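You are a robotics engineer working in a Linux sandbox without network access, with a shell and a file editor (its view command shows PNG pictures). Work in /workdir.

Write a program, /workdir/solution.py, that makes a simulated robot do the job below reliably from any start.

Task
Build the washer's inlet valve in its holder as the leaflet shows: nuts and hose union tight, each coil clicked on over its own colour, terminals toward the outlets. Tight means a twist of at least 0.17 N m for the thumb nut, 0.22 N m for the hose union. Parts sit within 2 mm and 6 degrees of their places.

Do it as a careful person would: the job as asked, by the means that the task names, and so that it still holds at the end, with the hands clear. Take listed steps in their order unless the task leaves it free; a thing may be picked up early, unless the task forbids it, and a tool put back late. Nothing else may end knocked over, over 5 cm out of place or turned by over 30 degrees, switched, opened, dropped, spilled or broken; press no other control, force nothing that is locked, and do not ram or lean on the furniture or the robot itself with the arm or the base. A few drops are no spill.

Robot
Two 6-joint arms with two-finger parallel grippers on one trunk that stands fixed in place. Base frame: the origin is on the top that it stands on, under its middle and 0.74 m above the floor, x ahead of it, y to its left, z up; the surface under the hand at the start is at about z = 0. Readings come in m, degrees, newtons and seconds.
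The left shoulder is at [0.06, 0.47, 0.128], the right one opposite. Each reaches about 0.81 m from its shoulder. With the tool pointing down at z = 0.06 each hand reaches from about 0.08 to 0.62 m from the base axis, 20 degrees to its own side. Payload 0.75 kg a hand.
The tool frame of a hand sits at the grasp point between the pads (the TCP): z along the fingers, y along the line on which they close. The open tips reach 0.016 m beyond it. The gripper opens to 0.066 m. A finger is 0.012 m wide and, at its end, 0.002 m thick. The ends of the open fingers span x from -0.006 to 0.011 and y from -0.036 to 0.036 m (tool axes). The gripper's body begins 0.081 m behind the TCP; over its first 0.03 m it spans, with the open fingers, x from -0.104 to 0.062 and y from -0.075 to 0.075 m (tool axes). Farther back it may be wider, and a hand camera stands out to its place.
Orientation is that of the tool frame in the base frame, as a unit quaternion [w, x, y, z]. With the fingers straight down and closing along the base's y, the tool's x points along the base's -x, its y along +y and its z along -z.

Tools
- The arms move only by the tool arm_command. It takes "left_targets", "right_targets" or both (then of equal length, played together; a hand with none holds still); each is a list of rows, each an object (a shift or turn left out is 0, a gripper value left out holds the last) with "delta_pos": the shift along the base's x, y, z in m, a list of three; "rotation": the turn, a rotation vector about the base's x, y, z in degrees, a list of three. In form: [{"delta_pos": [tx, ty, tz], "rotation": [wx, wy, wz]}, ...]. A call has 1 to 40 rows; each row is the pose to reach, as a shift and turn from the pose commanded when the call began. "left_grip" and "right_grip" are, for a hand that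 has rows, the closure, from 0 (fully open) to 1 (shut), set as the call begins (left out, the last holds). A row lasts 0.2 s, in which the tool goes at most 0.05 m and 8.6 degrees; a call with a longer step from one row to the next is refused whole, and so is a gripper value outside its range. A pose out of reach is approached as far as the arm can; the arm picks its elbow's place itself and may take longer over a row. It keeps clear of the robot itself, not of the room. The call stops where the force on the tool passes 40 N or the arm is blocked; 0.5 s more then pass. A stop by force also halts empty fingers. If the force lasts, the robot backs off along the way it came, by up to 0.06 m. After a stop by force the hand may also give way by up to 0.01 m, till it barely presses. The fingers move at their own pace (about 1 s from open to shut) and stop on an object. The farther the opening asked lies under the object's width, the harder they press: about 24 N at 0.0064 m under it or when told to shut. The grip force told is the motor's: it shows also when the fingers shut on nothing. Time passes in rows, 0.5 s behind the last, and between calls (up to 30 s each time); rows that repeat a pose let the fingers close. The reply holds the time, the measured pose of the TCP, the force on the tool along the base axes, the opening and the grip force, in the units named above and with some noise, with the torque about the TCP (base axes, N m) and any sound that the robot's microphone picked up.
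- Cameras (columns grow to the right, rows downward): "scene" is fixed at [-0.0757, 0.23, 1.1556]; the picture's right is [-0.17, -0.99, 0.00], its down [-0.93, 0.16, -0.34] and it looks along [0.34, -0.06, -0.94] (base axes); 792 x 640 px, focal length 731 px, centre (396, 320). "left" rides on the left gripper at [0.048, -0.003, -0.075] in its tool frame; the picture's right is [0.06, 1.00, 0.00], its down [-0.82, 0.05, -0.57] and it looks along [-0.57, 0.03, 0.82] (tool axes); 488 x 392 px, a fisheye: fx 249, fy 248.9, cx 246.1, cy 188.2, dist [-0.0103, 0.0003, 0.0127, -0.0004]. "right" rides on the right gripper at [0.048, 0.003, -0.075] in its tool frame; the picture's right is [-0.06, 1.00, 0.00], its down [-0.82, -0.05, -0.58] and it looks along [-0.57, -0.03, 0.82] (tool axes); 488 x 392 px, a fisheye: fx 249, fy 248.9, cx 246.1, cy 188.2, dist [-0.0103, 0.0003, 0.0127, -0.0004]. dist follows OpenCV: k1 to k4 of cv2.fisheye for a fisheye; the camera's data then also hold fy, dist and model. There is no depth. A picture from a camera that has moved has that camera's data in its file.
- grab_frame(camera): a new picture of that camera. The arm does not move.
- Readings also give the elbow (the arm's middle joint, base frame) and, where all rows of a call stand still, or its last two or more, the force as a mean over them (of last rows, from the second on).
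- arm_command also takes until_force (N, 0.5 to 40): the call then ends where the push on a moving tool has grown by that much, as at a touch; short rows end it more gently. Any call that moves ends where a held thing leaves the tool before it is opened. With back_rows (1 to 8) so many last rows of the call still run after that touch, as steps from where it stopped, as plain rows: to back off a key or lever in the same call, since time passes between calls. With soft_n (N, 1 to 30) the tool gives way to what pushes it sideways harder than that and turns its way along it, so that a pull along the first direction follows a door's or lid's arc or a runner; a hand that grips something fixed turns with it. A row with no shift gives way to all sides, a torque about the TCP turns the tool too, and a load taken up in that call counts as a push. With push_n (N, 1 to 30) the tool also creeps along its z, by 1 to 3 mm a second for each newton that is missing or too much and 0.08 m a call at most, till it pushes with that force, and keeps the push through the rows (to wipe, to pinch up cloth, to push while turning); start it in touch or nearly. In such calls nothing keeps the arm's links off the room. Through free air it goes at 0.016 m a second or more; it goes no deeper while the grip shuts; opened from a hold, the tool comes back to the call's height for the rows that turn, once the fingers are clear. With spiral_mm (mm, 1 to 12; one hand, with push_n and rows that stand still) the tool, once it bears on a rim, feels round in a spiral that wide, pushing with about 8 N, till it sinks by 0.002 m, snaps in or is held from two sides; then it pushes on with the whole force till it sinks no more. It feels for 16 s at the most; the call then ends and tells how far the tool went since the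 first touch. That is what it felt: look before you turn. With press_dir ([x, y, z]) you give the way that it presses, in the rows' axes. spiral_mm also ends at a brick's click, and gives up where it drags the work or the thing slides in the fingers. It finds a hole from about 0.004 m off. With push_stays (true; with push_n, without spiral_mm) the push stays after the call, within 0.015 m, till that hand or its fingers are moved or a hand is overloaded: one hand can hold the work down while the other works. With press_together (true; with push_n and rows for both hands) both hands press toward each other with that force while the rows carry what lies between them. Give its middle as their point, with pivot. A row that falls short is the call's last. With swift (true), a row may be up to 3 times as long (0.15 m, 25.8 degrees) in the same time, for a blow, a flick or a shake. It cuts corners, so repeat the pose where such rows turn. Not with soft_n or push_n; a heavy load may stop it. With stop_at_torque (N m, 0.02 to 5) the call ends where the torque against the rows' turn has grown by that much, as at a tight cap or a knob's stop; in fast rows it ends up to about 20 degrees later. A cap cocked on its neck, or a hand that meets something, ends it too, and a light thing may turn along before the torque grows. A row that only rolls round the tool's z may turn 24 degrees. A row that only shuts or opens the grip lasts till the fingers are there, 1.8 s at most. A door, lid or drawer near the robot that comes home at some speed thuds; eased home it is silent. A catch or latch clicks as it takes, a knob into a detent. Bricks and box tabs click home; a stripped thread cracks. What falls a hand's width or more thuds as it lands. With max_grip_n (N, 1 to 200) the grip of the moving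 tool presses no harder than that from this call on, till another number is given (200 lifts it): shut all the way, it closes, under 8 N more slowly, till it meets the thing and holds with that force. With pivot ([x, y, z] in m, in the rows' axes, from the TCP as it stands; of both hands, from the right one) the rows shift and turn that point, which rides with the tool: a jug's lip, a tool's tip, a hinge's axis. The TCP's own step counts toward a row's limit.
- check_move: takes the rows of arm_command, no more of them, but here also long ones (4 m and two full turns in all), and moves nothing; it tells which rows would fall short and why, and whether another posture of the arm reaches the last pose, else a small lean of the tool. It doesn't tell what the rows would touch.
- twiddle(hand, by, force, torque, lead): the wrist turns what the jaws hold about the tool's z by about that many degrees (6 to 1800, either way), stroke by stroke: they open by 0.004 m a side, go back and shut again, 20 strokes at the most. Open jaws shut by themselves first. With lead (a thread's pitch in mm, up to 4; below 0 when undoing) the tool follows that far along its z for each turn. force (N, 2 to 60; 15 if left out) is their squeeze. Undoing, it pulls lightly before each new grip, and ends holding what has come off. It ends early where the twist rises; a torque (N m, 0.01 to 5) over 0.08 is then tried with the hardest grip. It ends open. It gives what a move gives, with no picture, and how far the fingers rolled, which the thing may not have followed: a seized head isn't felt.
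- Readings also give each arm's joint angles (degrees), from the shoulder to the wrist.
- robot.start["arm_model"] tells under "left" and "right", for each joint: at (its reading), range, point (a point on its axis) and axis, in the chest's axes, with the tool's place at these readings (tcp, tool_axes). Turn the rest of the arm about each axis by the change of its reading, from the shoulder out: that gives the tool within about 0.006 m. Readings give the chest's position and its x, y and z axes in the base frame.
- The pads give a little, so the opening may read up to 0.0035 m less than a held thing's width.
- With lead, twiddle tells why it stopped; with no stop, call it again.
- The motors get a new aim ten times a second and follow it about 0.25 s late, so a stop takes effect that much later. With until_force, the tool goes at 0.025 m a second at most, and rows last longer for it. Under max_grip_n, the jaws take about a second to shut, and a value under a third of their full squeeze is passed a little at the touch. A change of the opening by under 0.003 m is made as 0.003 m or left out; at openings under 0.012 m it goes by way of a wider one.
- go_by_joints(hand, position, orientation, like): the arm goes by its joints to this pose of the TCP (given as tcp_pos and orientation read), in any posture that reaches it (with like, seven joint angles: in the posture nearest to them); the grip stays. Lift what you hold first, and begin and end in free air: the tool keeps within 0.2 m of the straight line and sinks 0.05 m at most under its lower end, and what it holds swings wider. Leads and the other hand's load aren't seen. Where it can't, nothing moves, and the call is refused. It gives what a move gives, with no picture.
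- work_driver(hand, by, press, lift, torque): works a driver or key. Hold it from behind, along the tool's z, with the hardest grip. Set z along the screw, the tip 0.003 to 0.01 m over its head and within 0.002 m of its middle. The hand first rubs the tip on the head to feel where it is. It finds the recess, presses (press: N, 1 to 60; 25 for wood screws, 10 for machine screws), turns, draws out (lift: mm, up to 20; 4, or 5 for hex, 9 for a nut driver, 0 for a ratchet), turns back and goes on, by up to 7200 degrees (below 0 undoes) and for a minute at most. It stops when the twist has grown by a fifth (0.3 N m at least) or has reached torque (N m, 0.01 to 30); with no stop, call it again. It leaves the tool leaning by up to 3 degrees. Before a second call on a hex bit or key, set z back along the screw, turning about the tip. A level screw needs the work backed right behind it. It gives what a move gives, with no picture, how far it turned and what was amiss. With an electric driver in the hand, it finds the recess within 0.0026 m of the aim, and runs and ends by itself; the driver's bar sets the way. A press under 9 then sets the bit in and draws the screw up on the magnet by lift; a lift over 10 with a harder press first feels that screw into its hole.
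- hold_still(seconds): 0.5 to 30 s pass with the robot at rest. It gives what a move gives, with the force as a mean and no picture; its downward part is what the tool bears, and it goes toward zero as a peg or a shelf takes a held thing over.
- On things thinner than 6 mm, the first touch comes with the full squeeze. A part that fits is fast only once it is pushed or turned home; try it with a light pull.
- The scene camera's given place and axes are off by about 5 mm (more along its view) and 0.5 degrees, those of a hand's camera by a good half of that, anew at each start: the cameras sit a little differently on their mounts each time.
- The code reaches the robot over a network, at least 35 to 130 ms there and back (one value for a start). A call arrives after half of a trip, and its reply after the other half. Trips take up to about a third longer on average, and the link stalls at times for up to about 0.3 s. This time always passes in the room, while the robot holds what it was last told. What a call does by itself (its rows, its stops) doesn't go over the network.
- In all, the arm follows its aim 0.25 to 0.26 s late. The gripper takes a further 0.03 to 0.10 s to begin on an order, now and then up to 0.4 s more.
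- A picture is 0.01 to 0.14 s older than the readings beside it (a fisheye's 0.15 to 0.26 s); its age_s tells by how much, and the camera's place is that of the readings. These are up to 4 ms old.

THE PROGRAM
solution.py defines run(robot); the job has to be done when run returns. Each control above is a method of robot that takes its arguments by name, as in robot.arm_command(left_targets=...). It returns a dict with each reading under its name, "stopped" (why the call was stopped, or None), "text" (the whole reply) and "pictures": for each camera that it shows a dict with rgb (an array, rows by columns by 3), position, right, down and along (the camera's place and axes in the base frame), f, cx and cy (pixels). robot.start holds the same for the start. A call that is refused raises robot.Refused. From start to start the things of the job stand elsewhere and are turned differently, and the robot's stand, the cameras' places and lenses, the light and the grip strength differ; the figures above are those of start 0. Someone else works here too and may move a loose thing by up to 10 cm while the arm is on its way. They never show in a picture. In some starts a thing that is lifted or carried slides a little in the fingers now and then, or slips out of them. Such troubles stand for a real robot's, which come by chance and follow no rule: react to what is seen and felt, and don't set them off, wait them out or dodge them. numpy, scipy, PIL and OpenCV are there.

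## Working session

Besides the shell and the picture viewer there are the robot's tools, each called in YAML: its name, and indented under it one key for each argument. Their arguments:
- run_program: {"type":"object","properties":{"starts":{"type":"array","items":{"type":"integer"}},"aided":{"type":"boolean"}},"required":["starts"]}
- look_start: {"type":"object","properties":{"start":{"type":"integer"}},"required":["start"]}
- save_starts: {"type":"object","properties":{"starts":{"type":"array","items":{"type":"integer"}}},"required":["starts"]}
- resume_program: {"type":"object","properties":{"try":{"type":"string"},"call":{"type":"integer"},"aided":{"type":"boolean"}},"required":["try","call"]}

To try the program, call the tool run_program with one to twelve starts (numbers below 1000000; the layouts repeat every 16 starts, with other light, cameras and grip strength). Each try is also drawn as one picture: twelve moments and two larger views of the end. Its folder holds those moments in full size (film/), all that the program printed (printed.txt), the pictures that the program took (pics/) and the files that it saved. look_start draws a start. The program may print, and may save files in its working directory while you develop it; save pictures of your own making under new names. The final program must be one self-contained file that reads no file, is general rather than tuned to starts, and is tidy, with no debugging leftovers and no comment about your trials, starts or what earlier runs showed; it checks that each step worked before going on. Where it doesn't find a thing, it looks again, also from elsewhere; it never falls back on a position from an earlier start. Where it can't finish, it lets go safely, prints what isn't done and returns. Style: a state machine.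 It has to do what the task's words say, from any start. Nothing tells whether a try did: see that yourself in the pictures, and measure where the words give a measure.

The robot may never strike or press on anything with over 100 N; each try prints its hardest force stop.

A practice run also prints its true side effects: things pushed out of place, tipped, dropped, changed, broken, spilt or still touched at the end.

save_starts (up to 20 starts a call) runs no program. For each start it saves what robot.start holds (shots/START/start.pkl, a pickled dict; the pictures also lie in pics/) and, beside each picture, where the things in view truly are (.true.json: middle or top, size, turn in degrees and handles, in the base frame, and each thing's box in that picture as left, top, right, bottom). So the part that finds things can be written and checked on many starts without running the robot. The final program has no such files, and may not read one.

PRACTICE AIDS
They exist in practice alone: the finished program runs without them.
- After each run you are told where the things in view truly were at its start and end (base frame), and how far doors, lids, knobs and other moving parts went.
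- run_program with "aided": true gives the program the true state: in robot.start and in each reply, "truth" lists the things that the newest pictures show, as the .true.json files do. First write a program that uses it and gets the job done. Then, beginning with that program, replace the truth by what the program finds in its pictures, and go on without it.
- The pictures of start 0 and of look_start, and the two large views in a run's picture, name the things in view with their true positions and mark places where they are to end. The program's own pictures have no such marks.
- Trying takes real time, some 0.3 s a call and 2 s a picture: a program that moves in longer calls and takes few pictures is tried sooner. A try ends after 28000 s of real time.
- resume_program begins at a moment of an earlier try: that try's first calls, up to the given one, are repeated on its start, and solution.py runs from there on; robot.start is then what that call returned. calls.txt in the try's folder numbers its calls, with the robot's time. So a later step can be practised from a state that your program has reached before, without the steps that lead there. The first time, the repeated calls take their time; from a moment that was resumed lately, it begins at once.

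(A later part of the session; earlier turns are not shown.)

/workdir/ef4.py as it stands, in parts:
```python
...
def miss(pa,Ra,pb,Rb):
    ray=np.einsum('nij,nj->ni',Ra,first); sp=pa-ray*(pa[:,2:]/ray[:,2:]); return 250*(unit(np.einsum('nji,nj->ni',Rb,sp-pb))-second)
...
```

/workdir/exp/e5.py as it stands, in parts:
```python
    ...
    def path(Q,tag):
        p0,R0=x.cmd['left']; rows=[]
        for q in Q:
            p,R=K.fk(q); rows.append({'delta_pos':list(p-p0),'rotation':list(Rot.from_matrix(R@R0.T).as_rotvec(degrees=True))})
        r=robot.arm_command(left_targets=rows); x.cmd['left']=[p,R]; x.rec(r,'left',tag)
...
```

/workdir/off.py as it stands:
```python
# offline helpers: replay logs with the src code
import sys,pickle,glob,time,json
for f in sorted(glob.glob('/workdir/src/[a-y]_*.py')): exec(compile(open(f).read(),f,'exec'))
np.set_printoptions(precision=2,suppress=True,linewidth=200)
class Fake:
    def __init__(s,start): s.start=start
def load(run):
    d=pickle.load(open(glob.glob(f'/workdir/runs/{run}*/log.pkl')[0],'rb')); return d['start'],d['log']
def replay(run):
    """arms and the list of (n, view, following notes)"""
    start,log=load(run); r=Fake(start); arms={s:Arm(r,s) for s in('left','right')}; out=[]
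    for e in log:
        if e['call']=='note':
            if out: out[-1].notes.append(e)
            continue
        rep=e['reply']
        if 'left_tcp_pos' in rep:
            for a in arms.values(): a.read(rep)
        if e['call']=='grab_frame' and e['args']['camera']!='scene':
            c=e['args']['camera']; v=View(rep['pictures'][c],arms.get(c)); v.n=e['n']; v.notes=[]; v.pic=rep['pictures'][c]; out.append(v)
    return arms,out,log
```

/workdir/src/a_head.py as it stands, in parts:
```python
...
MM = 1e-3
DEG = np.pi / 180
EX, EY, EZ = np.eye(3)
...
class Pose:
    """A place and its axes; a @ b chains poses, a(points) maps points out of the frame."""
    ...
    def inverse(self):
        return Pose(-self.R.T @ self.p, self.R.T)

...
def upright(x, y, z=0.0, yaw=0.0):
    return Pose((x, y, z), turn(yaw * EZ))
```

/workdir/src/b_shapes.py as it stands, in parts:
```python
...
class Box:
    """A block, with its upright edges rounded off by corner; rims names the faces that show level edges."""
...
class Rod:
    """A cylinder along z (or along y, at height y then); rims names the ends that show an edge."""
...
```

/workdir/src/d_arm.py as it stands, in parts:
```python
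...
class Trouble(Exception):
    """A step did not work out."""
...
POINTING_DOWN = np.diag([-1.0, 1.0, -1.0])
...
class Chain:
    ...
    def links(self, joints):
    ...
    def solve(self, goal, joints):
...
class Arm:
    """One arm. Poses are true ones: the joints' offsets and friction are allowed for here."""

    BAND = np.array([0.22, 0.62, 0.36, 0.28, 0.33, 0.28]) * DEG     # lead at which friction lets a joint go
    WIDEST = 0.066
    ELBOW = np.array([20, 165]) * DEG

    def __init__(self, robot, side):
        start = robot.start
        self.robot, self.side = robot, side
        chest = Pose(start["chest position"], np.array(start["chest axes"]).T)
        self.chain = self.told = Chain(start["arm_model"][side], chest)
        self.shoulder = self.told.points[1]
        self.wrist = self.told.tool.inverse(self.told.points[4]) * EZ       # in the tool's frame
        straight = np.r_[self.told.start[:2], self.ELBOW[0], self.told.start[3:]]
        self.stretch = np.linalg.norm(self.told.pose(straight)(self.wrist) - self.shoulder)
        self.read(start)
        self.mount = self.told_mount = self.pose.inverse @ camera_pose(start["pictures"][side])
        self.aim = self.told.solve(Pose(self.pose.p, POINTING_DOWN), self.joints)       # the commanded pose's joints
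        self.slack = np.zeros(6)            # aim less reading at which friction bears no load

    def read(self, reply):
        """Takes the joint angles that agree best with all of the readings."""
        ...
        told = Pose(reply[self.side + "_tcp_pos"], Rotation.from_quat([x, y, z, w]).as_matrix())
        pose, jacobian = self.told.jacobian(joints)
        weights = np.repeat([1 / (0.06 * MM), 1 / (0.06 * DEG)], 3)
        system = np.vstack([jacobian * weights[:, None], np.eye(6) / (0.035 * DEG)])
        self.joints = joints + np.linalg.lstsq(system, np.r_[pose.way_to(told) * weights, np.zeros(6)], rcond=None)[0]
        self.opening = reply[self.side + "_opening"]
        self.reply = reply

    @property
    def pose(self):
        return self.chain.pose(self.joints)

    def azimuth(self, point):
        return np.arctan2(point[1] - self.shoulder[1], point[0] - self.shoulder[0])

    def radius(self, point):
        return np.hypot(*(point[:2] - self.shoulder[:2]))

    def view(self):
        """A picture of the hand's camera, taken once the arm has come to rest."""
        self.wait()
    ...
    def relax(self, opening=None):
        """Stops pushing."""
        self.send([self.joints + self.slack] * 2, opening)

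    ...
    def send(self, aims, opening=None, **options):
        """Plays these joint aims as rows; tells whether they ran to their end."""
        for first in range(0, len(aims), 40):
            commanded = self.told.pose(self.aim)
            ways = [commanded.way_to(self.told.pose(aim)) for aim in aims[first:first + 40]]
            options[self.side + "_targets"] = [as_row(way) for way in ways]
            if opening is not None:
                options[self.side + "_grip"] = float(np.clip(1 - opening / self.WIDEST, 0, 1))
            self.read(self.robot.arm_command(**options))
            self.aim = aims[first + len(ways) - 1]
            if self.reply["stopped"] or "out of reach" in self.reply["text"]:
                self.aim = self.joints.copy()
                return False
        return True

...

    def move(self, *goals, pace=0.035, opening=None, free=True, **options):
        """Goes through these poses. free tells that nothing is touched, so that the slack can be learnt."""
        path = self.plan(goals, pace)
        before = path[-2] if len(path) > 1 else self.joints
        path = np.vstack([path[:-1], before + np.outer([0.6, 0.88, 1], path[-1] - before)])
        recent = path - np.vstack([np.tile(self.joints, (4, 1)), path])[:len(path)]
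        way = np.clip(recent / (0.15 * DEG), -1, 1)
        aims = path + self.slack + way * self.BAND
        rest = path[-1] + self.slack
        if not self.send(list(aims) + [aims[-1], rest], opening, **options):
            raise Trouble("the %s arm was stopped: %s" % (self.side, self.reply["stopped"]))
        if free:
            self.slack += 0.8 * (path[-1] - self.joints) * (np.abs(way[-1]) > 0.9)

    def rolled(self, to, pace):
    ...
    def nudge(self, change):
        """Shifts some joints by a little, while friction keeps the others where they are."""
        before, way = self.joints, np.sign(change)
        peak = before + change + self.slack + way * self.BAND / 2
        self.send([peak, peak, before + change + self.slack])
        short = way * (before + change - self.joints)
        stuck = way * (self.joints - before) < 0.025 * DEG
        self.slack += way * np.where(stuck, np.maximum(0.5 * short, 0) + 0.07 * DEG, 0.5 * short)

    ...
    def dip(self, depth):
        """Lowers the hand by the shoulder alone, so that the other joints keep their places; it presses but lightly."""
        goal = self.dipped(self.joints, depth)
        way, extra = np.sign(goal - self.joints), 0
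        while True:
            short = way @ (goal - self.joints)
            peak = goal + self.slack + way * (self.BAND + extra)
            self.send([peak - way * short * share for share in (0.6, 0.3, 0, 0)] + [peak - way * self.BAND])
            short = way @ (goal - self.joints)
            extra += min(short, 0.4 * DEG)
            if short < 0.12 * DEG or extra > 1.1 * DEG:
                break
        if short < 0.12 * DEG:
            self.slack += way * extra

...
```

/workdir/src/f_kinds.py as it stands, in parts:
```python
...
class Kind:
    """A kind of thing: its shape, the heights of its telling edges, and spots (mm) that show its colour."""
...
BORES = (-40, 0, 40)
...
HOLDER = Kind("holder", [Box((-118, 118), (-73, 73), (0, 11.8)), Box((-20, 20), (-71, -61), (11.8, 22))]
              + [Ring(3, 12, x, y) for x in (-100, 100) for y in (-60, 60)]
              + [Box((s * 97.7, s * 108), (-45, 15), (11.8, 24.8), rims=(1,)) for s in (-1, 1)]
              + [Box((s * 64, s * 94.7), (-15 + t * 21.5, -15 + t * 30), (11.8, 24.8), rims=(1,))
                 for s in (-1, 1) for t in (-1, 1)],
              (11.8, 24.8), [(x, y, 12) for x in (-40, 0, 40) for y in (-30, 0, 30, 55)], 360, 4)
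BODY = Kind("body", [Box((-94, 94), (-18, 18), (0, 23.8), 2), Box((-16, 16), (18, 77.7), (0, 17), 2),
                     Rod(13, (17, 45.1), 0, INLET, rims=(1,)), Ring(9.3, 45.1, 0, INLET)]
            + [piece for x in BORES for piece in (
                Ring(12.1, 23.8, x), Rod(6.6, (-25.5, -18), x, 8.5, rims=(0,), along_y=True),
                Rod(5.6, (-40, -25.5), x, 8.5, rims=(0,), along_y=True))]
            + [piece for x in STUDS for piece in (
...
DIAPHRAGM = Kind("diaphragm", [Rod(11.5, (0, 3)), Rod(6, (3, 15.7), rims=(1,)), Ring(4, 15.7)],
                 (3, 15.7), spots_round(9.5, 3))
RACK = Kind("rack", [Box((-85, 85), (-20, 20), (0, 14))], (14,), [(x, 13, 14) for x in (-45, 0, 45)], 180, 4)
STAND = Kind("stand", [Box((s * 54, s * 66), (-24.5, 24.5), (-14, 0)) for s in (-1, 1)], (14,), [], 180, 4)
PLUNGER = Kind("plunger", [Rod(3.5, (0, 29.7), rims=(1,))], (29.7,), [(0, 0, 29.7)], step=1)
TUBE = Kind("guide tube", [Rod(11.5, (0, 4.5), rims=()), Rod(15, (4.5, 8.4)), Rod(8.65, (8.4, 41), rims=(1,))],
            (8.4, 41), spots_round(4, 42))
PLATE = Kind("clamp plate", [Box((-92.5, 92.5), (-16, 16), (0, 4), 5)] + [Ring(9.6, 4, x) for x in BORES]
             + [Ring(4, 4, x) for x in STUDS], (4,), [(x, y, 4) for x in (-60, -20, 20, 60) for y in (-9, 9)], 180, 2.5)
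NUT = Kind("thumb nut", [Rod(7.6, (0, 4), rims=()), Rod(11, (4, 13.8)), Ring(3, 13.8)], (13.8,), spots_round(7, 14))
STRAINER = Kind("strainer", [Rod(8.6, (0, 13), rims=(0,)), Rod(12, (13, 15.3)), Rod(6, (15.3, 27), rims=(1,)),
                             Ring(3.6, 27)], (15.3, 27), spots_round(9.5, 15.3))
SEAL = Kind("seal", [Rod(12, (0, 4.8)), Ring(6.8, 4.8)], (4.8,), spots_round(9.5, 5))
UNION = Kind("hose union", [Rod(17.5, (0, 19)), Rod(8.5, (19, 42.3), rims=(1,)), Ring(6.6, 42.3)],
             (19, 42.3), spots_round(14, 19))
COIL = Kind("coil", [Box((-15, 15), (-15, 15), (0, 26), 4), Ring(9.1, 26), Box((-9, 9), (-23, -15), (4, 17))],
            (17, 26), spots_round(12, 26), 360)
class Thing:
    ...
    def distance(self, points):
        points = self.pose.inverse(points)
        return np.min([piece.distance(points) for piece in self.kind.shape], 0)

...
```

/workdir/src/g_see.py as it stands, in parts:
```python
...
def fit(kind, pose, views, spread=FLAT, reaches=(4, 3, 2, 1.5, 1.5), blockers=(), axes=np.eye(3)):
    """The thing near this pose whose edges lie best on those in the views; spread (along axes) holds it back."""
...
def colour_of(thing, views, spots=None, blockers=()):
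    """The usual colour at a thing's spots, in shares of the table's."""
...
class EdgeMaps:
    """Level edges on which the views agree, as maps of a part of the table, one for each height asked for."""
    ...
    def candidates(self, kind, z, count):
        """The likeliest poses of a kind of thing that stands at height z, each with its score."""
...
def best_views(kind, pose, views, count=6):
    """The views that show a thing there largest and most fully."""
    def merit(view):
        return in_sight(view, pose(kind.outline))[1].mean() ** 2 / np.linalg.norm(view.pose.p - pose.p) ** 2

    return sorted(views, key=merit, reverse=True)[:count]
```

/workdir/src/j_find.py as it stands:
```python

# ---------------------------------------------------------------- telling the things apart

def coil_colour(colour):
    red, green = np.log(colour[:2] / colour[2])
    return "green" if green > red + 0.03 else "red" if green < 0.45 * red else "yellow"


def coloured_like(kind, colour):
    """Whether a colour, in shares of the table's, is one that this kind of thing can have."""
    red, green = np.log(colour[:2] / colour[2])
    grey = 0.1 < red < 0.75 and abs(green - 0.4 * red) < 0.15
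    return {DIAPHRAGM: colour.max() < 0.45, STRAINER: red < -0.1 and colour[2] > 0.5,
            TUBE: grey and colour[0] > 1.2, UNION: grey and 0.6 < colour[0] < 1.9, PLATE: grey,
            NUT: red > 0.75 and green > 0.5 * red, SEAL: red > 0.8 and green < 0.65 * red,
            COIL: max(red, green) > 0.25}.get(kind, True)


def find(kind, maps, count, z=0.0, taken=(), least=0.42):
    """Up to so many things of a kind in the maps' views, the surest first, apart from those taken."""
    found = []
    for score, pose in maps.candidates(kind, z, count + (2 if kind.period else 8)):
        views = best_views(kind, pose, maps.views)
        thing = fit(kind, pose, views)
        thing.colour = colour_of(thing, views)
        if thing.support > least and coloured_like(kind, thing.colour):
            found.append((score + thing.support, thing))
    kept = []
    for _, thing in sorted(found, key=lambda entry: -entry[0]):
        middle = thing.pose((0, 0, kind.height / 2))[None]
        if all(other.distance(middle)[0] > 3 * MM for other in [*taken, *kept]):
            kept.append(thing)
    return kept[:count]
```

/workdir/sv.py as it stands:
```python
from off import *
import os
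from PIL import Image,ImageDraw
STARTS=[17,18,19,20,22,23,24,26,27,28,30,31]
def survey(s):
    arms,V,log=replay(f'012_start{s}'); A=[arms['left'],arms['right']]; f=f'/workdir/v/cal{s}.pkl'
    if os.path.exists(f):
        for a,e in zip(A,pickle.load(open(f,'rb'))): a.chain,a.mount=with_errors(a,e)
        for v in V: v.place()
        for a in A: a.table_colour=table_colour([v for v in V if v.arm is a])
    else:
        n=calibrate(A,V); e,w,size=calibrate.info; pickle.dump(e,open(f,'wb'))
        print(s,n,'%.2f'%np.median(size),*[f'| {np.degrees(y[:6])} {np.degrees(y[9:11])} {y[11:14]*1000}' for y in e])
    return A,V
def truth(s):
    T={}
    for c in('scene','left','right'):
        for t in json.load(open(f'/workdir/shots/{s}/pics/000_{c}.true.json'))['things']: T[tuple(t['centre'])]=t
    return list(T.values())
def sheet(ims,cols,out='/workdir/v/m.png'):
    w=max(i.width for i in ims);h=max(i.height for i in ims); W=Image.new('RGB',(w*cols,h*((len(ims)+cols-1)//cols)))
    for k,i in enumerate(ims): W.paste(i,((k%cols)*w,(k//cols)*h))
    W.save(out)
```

View /workdir/v/m.png

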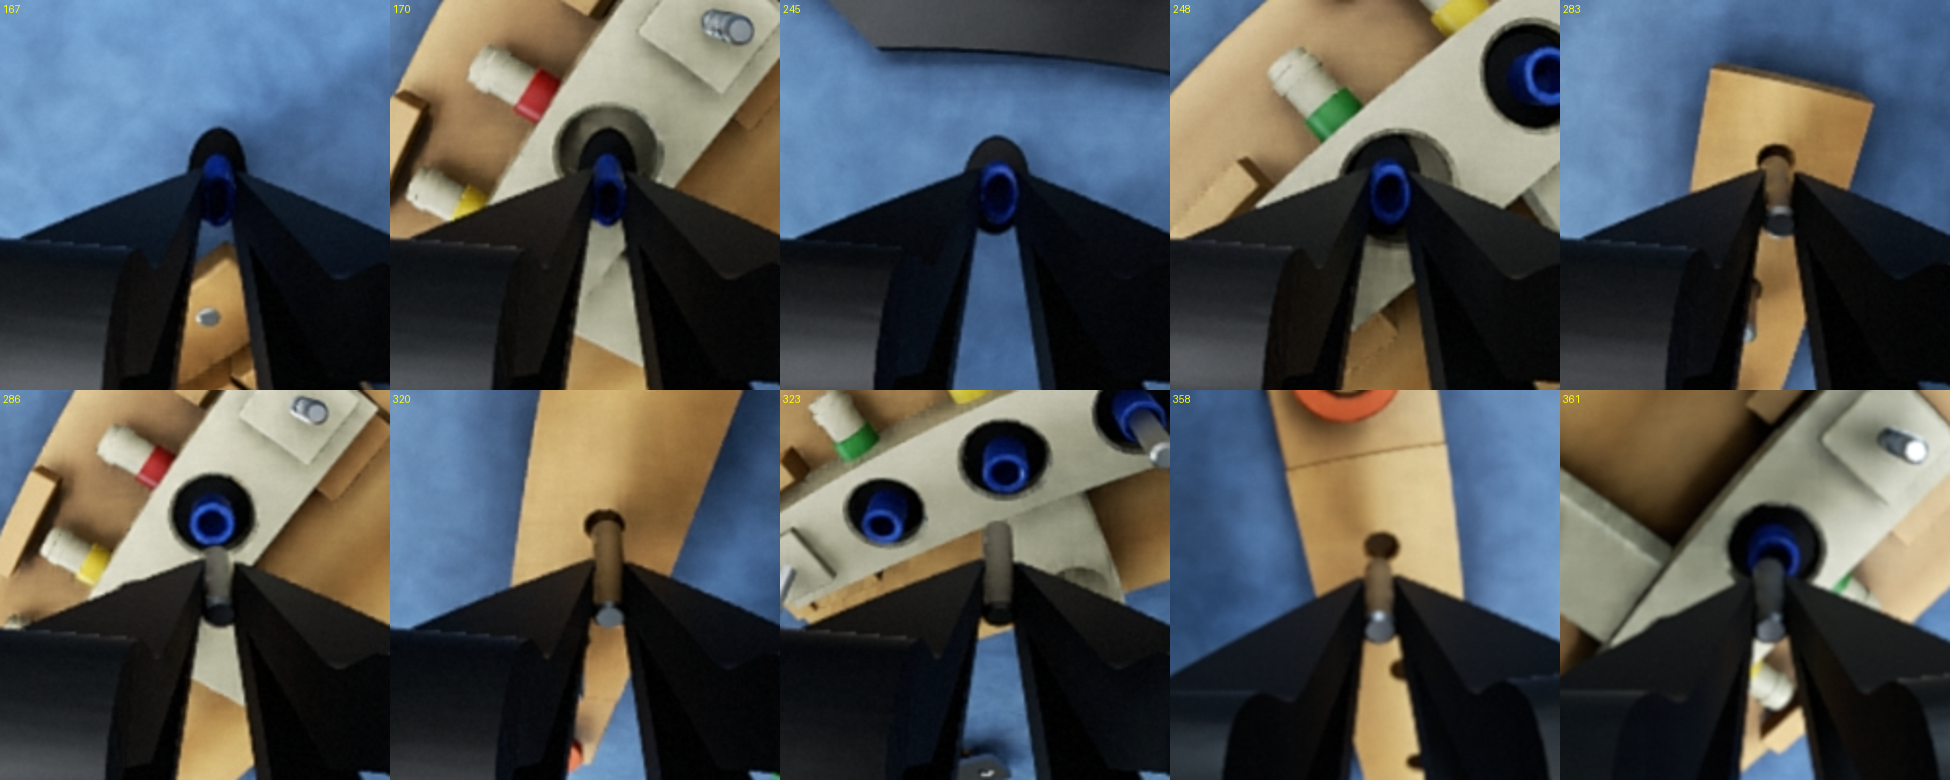

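```bash
cd /workdir
grep -hE " look " runs/01[456]*/printed.txt runs/023*/printed.txt | awk '{for(i=1;i<=NF;i++) if($i ~ /^s0/) print $3,$i}' | tr '\n' ';'; echo; grep -hE " placed " runs/01[456]*/printed.txt runs/023*/printed.txt | cut -c1-130; grep -hE " dip | hover " runs/01[56]*/printed.txt runs/023*/printed.txt | cut -c1-110
python3 - <<'E'
import re
s=open('/workdir/src/d_arm.py').read()
s=s.replace('''        self.aim = self.told.solve(Pose(self.pose.p, POINTING_DOWN), self.joints)       # the commanded pose's joints
        self.slack = np.zeros(6)            # aim less reading at which friction bears no load
''','''        self.resync()
        self.aim = self.told.solve(Pose(self.told.pose(self.aim).p, POINTING_DOWN), self.aim)
''')
s=s.replace('''    @property
    def pose(self):
        return self.chain.pose(self.joints)

    def azimuth''','''    def resync(self):
        """Takes the commanded pose to be the one that holds the arm where it is."""
        self.extra = np.zeros(6)            # what the joints need hereabouts besides their sag
        self.aim = self.resting(self.joints)

    def resting(self, joints):
        """The aim at which the arm rests at these readings, with no load on its friction."""
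        tool, points, axes = self.told.links(joints)
        hand, elbow = ((np.cross(weight - points, EZ) * axes).sum(1) for weight in (tool(-0.1 * EZ), points[2]))
        return joints + hand * self.SAG[0] + elbow * self.SAG[1] + np.clip(self.extra, -1.6 * DEG, 1.6 * DEG)

    @property
    def pose(self):
        return self.chain.pose(self.joints)

    def azimuth''')
s=s.replace('''    WIDEST = 0.066
''','''    SAG = np.array([[0, 1.85, 1.2, 2, 2, 0], [0, 1, 0, 0, 0, 0]]) * DEG     # per metre of the hand's and elbow's lever
    WIDEST = 0.066
''')
s=s.replace("self.send([self.joints + self.slack] * 2, opening)","self.send([self.resting(self.joints)] * 2, opening)")
s=s.replace("                self.aim = self.joints.copy()\n","                self.resync()\n")
s=s.replace('''        aims = path + self.slack + way * self.BAND
        rest = path[-1] + self.slack
        if not self.send(list(aims) + [aims[-1], rest], opening, **options):
            raise Trouble("the %s arm was stopped: %s" % (self.side, self.reply["stopped"]))
        if free:
            self.slack += 0.8 * (path[-1] - self.joints) * (np.abs(way[-1]) > 0.9)
''','''        self.extra *= np.exp(-np.linalg.norm((path[-1] - self.joints)[:5]) / (25 * DEG))
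        aims = [self.resting(joints) + lead for joints, lead in zip(path, way * self.BAND)]
        if not self.send(aims + [aims[-1], self.resting(path[-1])], opening):
            raise Trouble("the %s arm was stopped: %s" % (self.side, self.reply["stopped"] or "out of reach"))
        if free:
            short = (path[-1] - self.joints) * (np.abs(way[-1]) > 0.9)
            self.extra, self.aim = self.extra + 0.6 * short, self.aim - 0.2 * short
''')
s=s.replace('''def move(self, *goals, pace=0.035, opening=None, free=True, **options):
        """Goes through these poses. free tells that nothing is touched, so that the slack can be learnt."""''','''def move(self, *goals, pace=0.035, opening=None, free=True):
        """Goes through these poses. free tells that nothing is touched, so that the arm can learn from its miss."""''')
s=s.replace('''        peak = before + change + self.slack + way * self.BAND / 2
        self.send([peak, peak, before + change + self.slack])
''','''        rest = self.resting(before + change)
        self.send([rest + way * self.BAND / 2] * 2 + [rest])
''')
s=s.replace("        self.slack += way * np.where","        self.extra += way * np.where")
s=s.replace('''        way, extra = np.sign(goal - self.joints), 0
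''','''        way, more = np.sign(goal - self.joints), 0
''').replace("peak = goal + self.slack + way * (self.BAND + extra)","peak = self.resting(goal) + way * (self.BAND + more)").replace('''            extra += min(short, 0.4 * DEG)
            if short < 0.12 * DEG or extra > 1.1 * DEG:''','''            more += min(short, 0.4 * DEG)
            if short < 0.12 * DEG or more > 1.1 * DEG:''').replace("self.slack += way * extra","self.extra += way * more")
assert 'slack' not in s
open('/workdir/src/d_arm.py','w').write(s)
E
```

```text
body s0.78;diaphragm s0.74;diaphragm s0.80;diaphragm s0.89;diaphragm s0.74;diaphragm s0.78;diaphragm s0.89;plunger s0.63;plunger s0.72;plunger s0.53;guide s0.70;guide s0.68;guide s0.69;clamp s0.65;thumb s0.73;thumb s0.76;thumb s0.69;thumb s0.68;strainer s0.53;seal s0.63;
152/297 placed body [301.4  80.   12.9] y-89.7 s0.68 [0.8 -0.5 1.6 | 0.2 -0.5 0.0]
184/344 placed diaphragm [301.8 120.1  27.8] y-59.7 s0.83 [0.6 0.2 -0.3 | 0.0 0.0 0.0]
219/392 placed diaphragm [301.   79.7  27.9] y-59.7 s0.81 [-0.3 -0.2 -0.1 | 0.0 0.0 0.0]
253/440 placed diaphragm [301.5  39.4  28.2] y-59.7 s0.35 [-0.1 -0.5 0.2 | -0.0 -0.0 -0.0]
193/355 placed diaphragm [300.7 119.4  27. ] y-59.7 s0.82 [-0.4 -0.7 -0.0 | -0.0 -0.0 -0.0]
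232/408 placed diaphragm [301.9  79.9  27.4] y-59.8 s0.84 [0.4 -0.0 0.4 | -0.0 -0.1 0.0]
270/463 placed diaphragm [301.2  39.5  27. ] y-44.7 s0.29 [0.1 -0.5 -0.1 | 0.0 0.0 -0.0]
305/514 placed plunger [301.2 119.5  30.6] y-59.7 s0.54 [0.6 -0.7 0.6 | -0.0 0.1 -0.0]
342/568 placed plunger [301.   80.2  29.9] y-29.7 s0.44 [0.1 -0.3 -0.2 | -0.1 0.1 0.0]
387/635 placed plunger [301.1  40.5  30.6] y135.1 s0.34 [-0.1 0.2 0.5 | -0.1 0.2 -0.0]
431/697 placed guide tube [301.4 119.7  32. ] y-14.8 s0.42 [0.3 -0.7 0.3 | -0.3 -0.7 0.0]
473/753 placed guide tube [301.7  79.7  31.9] y-29.8 s0.40 [0.4 -0.4 0.3 | -0.8 -0.3 -0.0]
513/809 placed guide tube [301.3  39.6  31.7] y-29.8 s0.44 [-0.4 -0.5 0.0 | -0.8 -0.5 0.0]
605/931 placed clamp plate [301.1  79.9  41.9] y90.0 s0.64 [-0.0 -0.3 1.8 | 0.3 -0.0 -0.0]
676/1092 placed thumb nut [300.1 160.3  46.1] y-44.9 s0.43 [-0.6 -0.2 1.9 | -0.4 -0.1 -0.0]
728/1346 placed thumb nut [301.4   0.2  43.7] y60.0 s0.19 [0.0 -0.2 -0.4 | -0.1 -0.2 0.0]
736/1164 placed thumb nut [300.3 161.5  44.2] y-44.9 s0.73 [-0.4 1.0 0.1 | 0.2 0.0 -0.0]
851/1371 placed thumb nut [300.   -0.   42.4] y59.9 s0.55 [-0.7 -1.0 -1.7 | -0.1 -0.3 -0.0]
904/1448 placed strainer [362.7  80.8  43.3] y-15.1 s0.73 [0.0 0.4 -1.9 | 0.4 -0.2 0.0]
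180/338 hover 9 [0.4 -0.3 12.0 | -0.3 -0.2 0.4]
183/343 dip [-0.6 -0.0 4.8 | 0.3 0.2 0.5] [0.3, -0.1, 0.3]
219/391 hover 12 [0.3 -0.7 12.0 | -0.4 -0.2 0.3]
222/396 dip [-0.3 0.8 4.4 | 0.5 0.4 0.1] [1.8, -3.8, 0.3]
255/443 hover 6 [0.1 -0.5 11.7 | -0.3 -0.1 0.1]
259/450 dip [-1.1 1.0 4.8 | 0.5 0.5 0.1] [1.7, -1.6, 0.7]
292/496 hover 5 [0.3 -0.4 15.5 | -0.2 -0.2 -1.0]
295/501 dip [-0.7 0.4 8.4 | 0.4 0.4 -1.2] [0.0, -0.2, -0.3]
328/549 hover 4 [0.4 -0.4 14.7 | -0.3 -0.1 0.0]
331/554 dip [-1.1 0.4 7.9 | 0.4 0.3 0.1] [0.4, -1.2, 0.4]
373/615 hover 11 [-0.0 0.2 15.5 | 0.2 -0.4 -0.1]
375/619 dip [-0.5 -1.4 8.6 | -0.7 -0.0 -0.2] [-4.2, -7.9, -1.3]
417/678 hover 13 [0.3 -0.2 30.4 | -0.3 -0.2 0.7]
418/680 dip [-0.8 0.7 21.8 | 0.7 0.4 0.8] [0.2, 0.8, -1.7]
458/732 hover 3 [0.0 -0.2 30.2 | -0.1 -0.3 0.1]
460/736 dip [-0.3 0.9 25.4 | 0.6 0.0 0.1] [-2.2, 3.1, -2.2]
496/785 hover 4 [0.3 -0.5 29.5 | -0.3 -0.2 0.2]
499/790 dip [-0.4 -0.2 24.3 | 0.2 0.2 0.3] [1.7, -1.2, 0.6]
589/908 hover 23 [0.3 0.3 35.1 | 0.3 -0.2 -0.1]
591/912 dip [-0.0 0.3 31.3 | -0.1 0.0 -0.1] [-1.4, -3.5, -1.1]
658/1011 hover 5 [0.3 -0.7 17.7 | -0.3 -0.2 -0.2]
661/1016 dip [0.2 -0.2 11.7 | 0.3 0.2 -0.1] [-0.2, 0.3, 1.3]
710/1142 hover 13 [0.1 0.5 18.0 | 0.2 -0.1 0.2]
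711/1143 dip [-0.5 -0.6 11.4 | -0.4 0.2 0.3] [0.8, 2.6, -0.5]
654/1007 hover 1 [0.4 -0.1 17.4 | -0.2 -0.1 -0.1]
655/1008 dip [-0.1 0.5 12.0 | 0.4 0.4 -0.1] [0.1, 0.5, -0.7]
758/1199 hover 4 [0.4 0.3 18.3 | 0.4 -0.1 0.0]
761/1204 dip [-0.1 0.2 16.5 | 0.2 0.1 -0.1] [-4.4, -7.7, -0.1]
891/1430 hover 13 [0.2 -0.4 15.1 | -0.3 -0.2 0.1]
893/1434 dip [-1.2 0.2 10.6 | 0.2 0.4 0.1] [0.7, -0.3, 0.1]
```

```bash
cd /workdir && python3 - <<'E'
s=open('src/f_kinds.py').read()
s=s.replace('''STAND = Kind("stand", [Box((s * 54, s * 66), (-24.5, 24.5), (-14, 0)) for s in (-1, 1)], (14,), [], 180, 4)
PLUNGER = Kind("plunger", [Rod(3.5, (0, 29.7), rims=(1,))], (29.7,), [(0, 0, 29.7)], step=1)''','''STAND = Kind("stand", [Box((s * 54, s * 66), (-24.5, 24.5), (0, 14)) for s in (-1, 1)], (14,), [], 180, 4)
PLUNGER = Kind("plunger", [Rod(3.5, (0, 29.7))], (29.7,), [(0, 0, 29.7)], step=0.6)''')
s=s.replace('''    @property
    def top(self):''','''    def neighbours(self, things):
        return [other for other in things if other is not self
                and np.linalg.norm(other.pose.p - self.pose.p) < other.kind.radius + self.kind.radius + 0.05]

    @property
    def top(self):''')
open('src/f_kinds.py','w').write(s)
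open('src/j_find.py','w').write('''

# ---------------------------------------------------------------- telling the things apart

def hue(colour):
    """A colour's direction from grey, as a complex number of length one."""
    value = np.log(colour) @ np.exp(2j * np.pi * np.arange(3) / 3)
    return value / max(abs(value), 1e-9)


def coloured_like(kind, colour):
    """Whether a colour, in shares of the table's, is one that this kind of thing can have."""
    red, green = np.log(colour[:2] / colour[2])
    grey = 0.1 < red < 0.75 and abs(green - 0.4 * red) < 0.15
    return {DIAPHRAGM: colour.max() < 0.45, STRAINER: red < -0.1 and colour[2] > 0.5,
            TUBE: grey and colour[0] > 1.2, UNION: grey and 0.6 < colour[0] < 1.9, PLATE: grey,
            NUT: red > 0.75 and green > 0.5 * red, SEAL: red > 0.8 and green < 0.65 * red,
            COIL: max(red, green) > 0.25}.get(kind, True)


def find(kind, maps, count, z=0.0, taken=(), least=0.42):
    """Up to so many things of a kind in the maps' views, the surest first, apart from those taken."""
    def apart(thing, others):
        return all(other.distance(thing.pose([(0, 0, 0.75 * kind.height)]))[0] > 2 * MM for other in others)

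    found = []
    for score, pose in maps.candidates(kind, z, count + (2 if kind.period else 10)):
        if apart(Thing(kind, pose), taken):
            views, blockers = best_views(kind, pose, maps.views), Thing(kind, pose).neighbours(taken)
            thing = fit(kind, pose, views, blockers=blockers)
            thing.colour = colour_of(thing, views, blockers=blockers)
            if thing.support > least and coloured_like(kind, thing.colour):
                found.append((score + thing.support, thing))
            find.log.append((kind.name, score, thing.support, thing.pose.p, thing.colour))  # DEV
    kept = []
    for _, thing in sorted(found, key=lambda entry: -entry[0]):
        if apart(thing, kept):
            kept.append(thing)
    return kept[:count]
find.log = []  # DEV
''')
E
cat > t5.py <<'E'
from sv import *
ST=((HOLDER, 1, 0), (BODY, 1, 0), (PLATE, 1, 14), (RACK, 1, 0), (SEAL, 1, 22), (COIL, 3, 0), (UNION, 1, 0),(NUT, 2, 0), (TUBE, 3, 0), (DIAPHRAGM, 3, 0), (STRAINER, 1, 0),(PLUNGER,3,5))
for s in STARTS[int(sys.argv[1])::2]:
    A,V=survey(s); t0=time.time(); maps=EdgeMaps(V,(-0.03,-0.45),(0.66,0.54)); things=[]; find.log=[]
    for k,c,z in ST: things+=find(k,maps,c,z*MM,things)
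    pickle.dump([(t.kind.name,t.pose.p,t.pose.yaw,t.colour) for t in things],open(f'v/things{s}.pkl','wb'))
    print(s,len(things),'%.0fs'%(time.time()-t0),' '.join('%s%.2f'%(t.kind.name[:2],t.support) for t in things))
    rack=[t for t in things if t.kind is RACK][0]
    print('   pl',[(round(float(l[1]),2),round(float(l[2]),2),tuple((rack.pose.inverse(l[3])[:2]*1000).round().astype(int).tolist())) for l in find.log if l[0]=='plunger'][:7])
    body=things[1]; Vb=best_views(BODY,body.pose,V)
    rings=[colour_of(body,Vb,np.array([(x+a,-22,8.5+np.sqrt(6.7**2-a*a)) for a in (-2,0,2)])*MM) for x in BORES]
    print('   rings',[int(np.degrees(np.angle(hue(c)))) for c in rings],'coils',[int(np.degrees(np.angle(hue(t.colour)))) for t in things if t.kind is COIL],flush=True)
E
(OMP_NUM_THREADS=1 python3 t5.py 0 > v/o0.txt 2>&1 &  OMP_NUM_THREADS=1 python3 t5.py 1 > v/o1.txt 2>&1; wait; cat v/o0.txt v/o1.txt)
```

```text
17 21 25s ho0.71 bo0.67 cl0.60 ra0.78 se0.63 co0.75 co0.70 co0.71 ho0.55 th0.66 th0.67 gu0.78 gu0.72 gu0.70 di0.80 di0.74 di0.68 st0.55 pl0.53 pl0.53 pl0.55
   pl [(0.7, 0.53, (-15, 0)), (0.51, 0.53, (24, 0)), (0.49, 0.55, (64, 0)), (0.36, 0.08, (117, 98)), (0.31, 0.22, (-51, -227)), (0.28, 0.17, (-95, -353)), (0.28, 0.32, (412, -422))]
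   rings [9, 48, 95] coils [44, 7, 89]
19 21 25s ho0.71 bo0.70 cl0.71 ra0.81 se0.65 co0.84 co0.83 co0.84 ho0.64 th0.80 th0.78 gu0.74 gu0.71 gu0.71 di0.87 di0.78 di0.72 st0.56 pl0.59 pl0.59 pl0.56
   pl [(0.53, 0.59, (65, 0)), (0.51, 0.59, (25, 0)), (0.51, 0.56, (-15, 1)), (0.4, 0.23, (377, -416)), (0.38, 0.33, (412, -424)), (0.38, 0.31, (541, -458)), (0.35, 0.11, (-213, -214))]
   rings [8, 48, 102] coils [8, 45, 73]
22 21 27s ho0.69 bo0.69 cl0.59 ra0.88 se0.74 co0.86 co0.85 co0.78 ho0.66 th0.83 th0.77 gu0.74 gu0.73 gu0.73 di0.81 di0.79 di0.76 st0.54 pl0.61 pl0.55 pl0.58
   pl [(0.61, 0.55, (-16, 1)), (0.57, 0.61, (25, 0)), (0.49, 0.58, (65, 0)), (0.48, 0.29, (718, 98)), (0.42, 0.24, (586, -9)), (0.41, 0.28, (734, 103)), (0.41, 0.33, (618, 2))]
   rings [7, 49, 106] coils [8, 46, 68]
24 21 28s ho0.59 bo0.46 cl0.69 ra0.77 se0.68 co0.89 co0.88 co0.72 ho0.66 th0.88 th0.81 gu0.55 gu0.57 gu0.51 di0.74 di0.71 di0.69 st0.56 pl0.58 pl0.55 pl0.47
   pl [(0.53, 0.55, (-16, 0)), (0.51, 0.58, (25, 0)), (0.4, 0.47, (65, 0)), (0.36, 0.17, (-129, -348)), (0.31, 0.17, (-65, -269)), (0.27, 0.07, (55, -200)), (0.26, 0.3, (-193, 258))]
   rings [9, 50, 86] coils [88, 11, 47]
27 20 26s ho0.69 bo0.74 cl0.54 ra0.74 se0.67 co0.83 co0.76 co0.72 ho0.57 th0.76 th0.69 gu0.75 gu0.71 gu0.63 di0.77 di0.76 di0.71 st0.61 pl0.51 pl0.51
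   pl [(0.68, 0.37, (454, -461)), (0.63, 0.31, (614, -519)), (0.56, 0.27, (62, -9)), (0.55, 0.36, (472, -463)), (0.54, 0.34, (620, -489)), (0.54, 0.31, (417, -456)), (0.53, 0.34, (26, -9))]
   rings [12, 44, 79] coils [84, 47, 8]
30 21 26s ho0.63 bo0.64 cl0.66 ra0.82 se0.72 co0.87 co0.87 co0.81 ho0.72 th0.76 th0.70 gu0.70 gu0.66 gu0.71 di0.65 di0.61 di0.60 st0.51 pl0.57 pl0.54 pl0.52
   pl [(0.6, 0.32, (485, -322)), (0.54, 0.29, (447, -324)), (0.54, 0.57, (-16, 0)), (0.51, 0.54, (25, 0)), (0.51, 0.3, (465, -323)), (0.51, 0.19, (504, -319)), (0.47, 0.52, (65, 0))]
   rings [7, 48, 99] coils [46, 7, 99]
18 21 25s ho0.67 bo0.66 cl0.60 ra0.86 se0.67 co0.84 co0.81 co0.80 ho0.56 th0.77 th0.77 gu0.67 gu0.71 gu0.67 di0.69 di0.71 di0.67 st0.46 pl0.56 pl0.62 pl0.50
   pl [(0.59, 0.56, (-15, 0)), (0.54, 0.5, (25, 1)), (0.49, 0.62, (65, 0)), (0.33, 0.21, (-34, -344)), (0.32, 0.21, (480, -341)), (0.31, 0.26, (514, 33)), (0.31, 0.22, (634, -183))]
   rings [7, 49, 103] coils [10, 45, 77]
20 21 25s ho0.69 bo0.71 cl0.67 ra0.85 se0.68 co0.80 co0.80 co0.81 ho0.59 th0.79 th0.77 gu0.73 gu0.72 gu0.69 di0.80 di0.76 di0.67 st0.52 pl0.53 pl0.50 pl0.49
   pl [(0.55, 0.35, (313, -542)), (0.54, 0.32, (278, -524)), (0.54, 0.53, (-15, 0)), (0.53, 0.4, (295, -533)), (0.5, 0.3, (329, -551)), (0.46, 0.5, (25, 1)), (0.45, 0.49, (65, 0))]
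   rings [7, 50, 102] coils [7, 70, 46]
23 21 27s ho0.65 bo0.63 cl0.71 ra0.78 se0.72 co0.91 co0.89 co0.91 ho0.71 th0.81 th0.83 gu0.74 gu0.73 gu0.70 di0.65 di0.61 di0.59 st0.56 pl0.63 pl0.56 pl0.47
   pl [(0.6, 0.63, (-15, 0)), (0.51, 0.56, (25, 0)), (0.49, 0.29, (326, -452)), (0.43, 0.32, (307, -447)), (0.43, 0.31, (-217, -296)), (0.42, 0.18, (343, -456)), (0.42, 0.47, (65, 1))]
   rings [8, 47, 97] coils [44, 7, 74]
26 21 27s ho0.73 bo0.72 cl0.67 ra0.85 se0.76 co0.84 co0.82 co0.86 ho0.71 th0.80 th0.66 gu0.77 gu0.76 gu0.74 di0.80 di0.79 di0.80 st0.69 pl0.66 pl0.51 pl0.53
   pl [(0.71, 0.4, (367, -514)), (0.61, 0.51, (350, -506)), (0.6, 0.37, (333, -498)), (0.57, 0.36, (386, -521)), (0.57, 0.66, (-15, 0)), (0.56, 0.37, (511, -622)), (0.56, 0.37, (480, -594))]
   rings [6, 47, 102] coils [6, 48, 72]
28 21 26s ho0.73 bo0.72 cl0.68 ra0.81 se0.70 co0.86 co0.85 co0.84 ho0.67 th0.75 th0.80 gu0.76 gu0.73 gu0.70 di0.89 di0.85 di0.76 st0.62 pl0.61 pl0.64 pl0.64
   pl [(0.56, 0.61, (-15, 0)), (0.53, 0.64, (25, 0)), (0.52, 0.64, (65, 0)), (0.45, 0.35, (482, -350)), (0.38, 0.15, (-72, 315)), (0.38, 0.22, (453, -478)), (0.32, 0.16, (-25, -5))]
   rings [8, 49, 107] coils [46, 7, 93]
31 21 26s ho0.75 bo0.75 cl0.64 ra0.79 se0.70 co0.84 co0.84 co0.83 ho0.63 th0.64 th0.67 gu0.78 gu0.75 gu0.78 di0.85 di0.81 di0.78 st0.72 pl0.61 pl0.62 pl0.49
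   pl [(0.56, 0.61, (-15, 0)), (0.47, 0.49, (24, 1)), (0.45, 0.62, (64, 0)), (0.35, 0.24, (-34, -223)), (0.33, 0.11, (77, 117)), (0.33, 0.22, (-76, -245)), (0.32, 0.24, (409, -42))]
   rings [10, 49, 101] coils [49, 100, 8]
```

```bash
cd /workdir && python3 - <<'E'
s=open('src/j_find.py').read()
a=s.index('def hue(colour):'); b=s.index('def coloured_like')
s=s[:a]+'''def colour_name(colour):
    """Tells the three colours of the coils and the outlets' rings apart."""
    hue = np.angle(np.log(colour) @ np.exp(2j * np.pi * np.arange(3) / 3))
    return "red" if hue < 27 * DEG else "yellow" if hue < 58 * DEG else "green"


'''+s[b:]
a=s.index('def find(kind')
s=s[:a]+'''def find(kind, candidates, views, count, taken):
    """Up to so many things of a kind that the views bear out, the surest first, apart from those taken."""
    def apart(thing, others):
        return all(other.distance(thing.pose([(0, 0, 0.75 * kind.height)]))[0] > 2 * MM for other in others)

    found = []
    for score, pose in candidates:
        if apart(Thing(kind, pose), taken):
            thing = seen_in(views, Thing(kind, pose), taken)
            if thing.support > 0.42 and coloured_like(kind, thing.colour):
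                found.append((score + thing.support, thing))
    kept = []
    for _, thing in sorted(found, key=lambda entry: -entry[0]):
        if apart(thing, kept):
            kept.append(thing)
    return kept[:count]


def seen_in(views, thing, things):
    """A thing, with its colour, as the best of these views show it among the other things."""
    views, blockers = best_views(thing.kind, thing.pose, views), thing.neighbours(things)
    seen = fit(thing.kind, thing.pose, views, blockers=blockers)
    seen.colour = colour_of(seen, views, blockers=blockers)
    return seen
'''
open('src/j_find.py','w').write(s)
E
cat > t6.py <<'E'
from sv import *
K={k.name:k for k in globals().values() if isinstance(k,Kind)}
for s in (27,24,26):
    A,V=survey(s); T=[Thing(K[n],upright(*p,y)) for n,p,y,c in pickle.load(open(f'v/things{s}.pkl','rb')) if n!='plunger']
    rack=[t for t in T if t.kind is RACK][0]
    for x in (-15.3,24.7,64.7):
        for sg in (1,-1):
            t=seen_in(V,Thing(PLUNGER,rack.pose@Pose((sg*x*MM,0,5*MM))),T); print(s,sg*x,'%.2f'%t.support,rack.pose.inverse(t.pose.p)*1000,t.colour)
E
OMP_NUM_THREADS=1 python3 t6.py
```

```text
27 -15.3 0.52 [-15.3    0.66   5.  ] [2.52 1.8  1.34]
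27 15.3 0.17 [16.08 -0.96  5.  ] [2.06 1.41 0.89]
27 24.7 0.58 [24.97  0.47  5.  ] [2.12 1.62 1.31]
27 -24.7 0.19 [-23.88   0.96   5.  ] [2.33 1.47 0.85]
27 64.7 0.52 [64.9   0.22  4.99] [2.44 1.73 1.28]
27 -64.7 0.25 [-64.73  -0.03   5.  ] [1.37 0.93 0.58]
24 -15.3 0.59 [-15.31  -0.07   4.96] [1.72 1.3  1.04]
24 15.3 0.15 [14.96  1.3   5.  ] [2.   1.12 0.72]
24 24.7 0.59 [24.78  0.12  4.99] [2.29 1.7  1.32]
24 -24.7 0.11 [-24.51   0.64   5.  ] [1.94 1.11 0.56]
24 64.7 0.48 [64.63  0.26  5.01] [1.93 1.44 1.14]
24 -64.7 0.34 [-63.84   0.19   5.  ] [1.86 0.94 0.52]
26 -15.3 0.66 [-15.15   0.06   5.  ] [1.73 1.32 1.05]
26 15.3 0.11 [15.43 -1.71  5.  ] [2.27 1.42 0.83]
26 24.7 0.65 [24.7  -0.1   5.01] [2.12 1.59 1.24]
26 -24.7 0.15 [-23.34  -0.82   5.  ] [2.1  1.3  0.64]
26 64.7 0.58 [64.79 -0.06  4.98] [2.33 1.72 1.31]
26 -64.7 0.30 [-64.53   0.54   5.02] [1.84 0.87 0.41]
```

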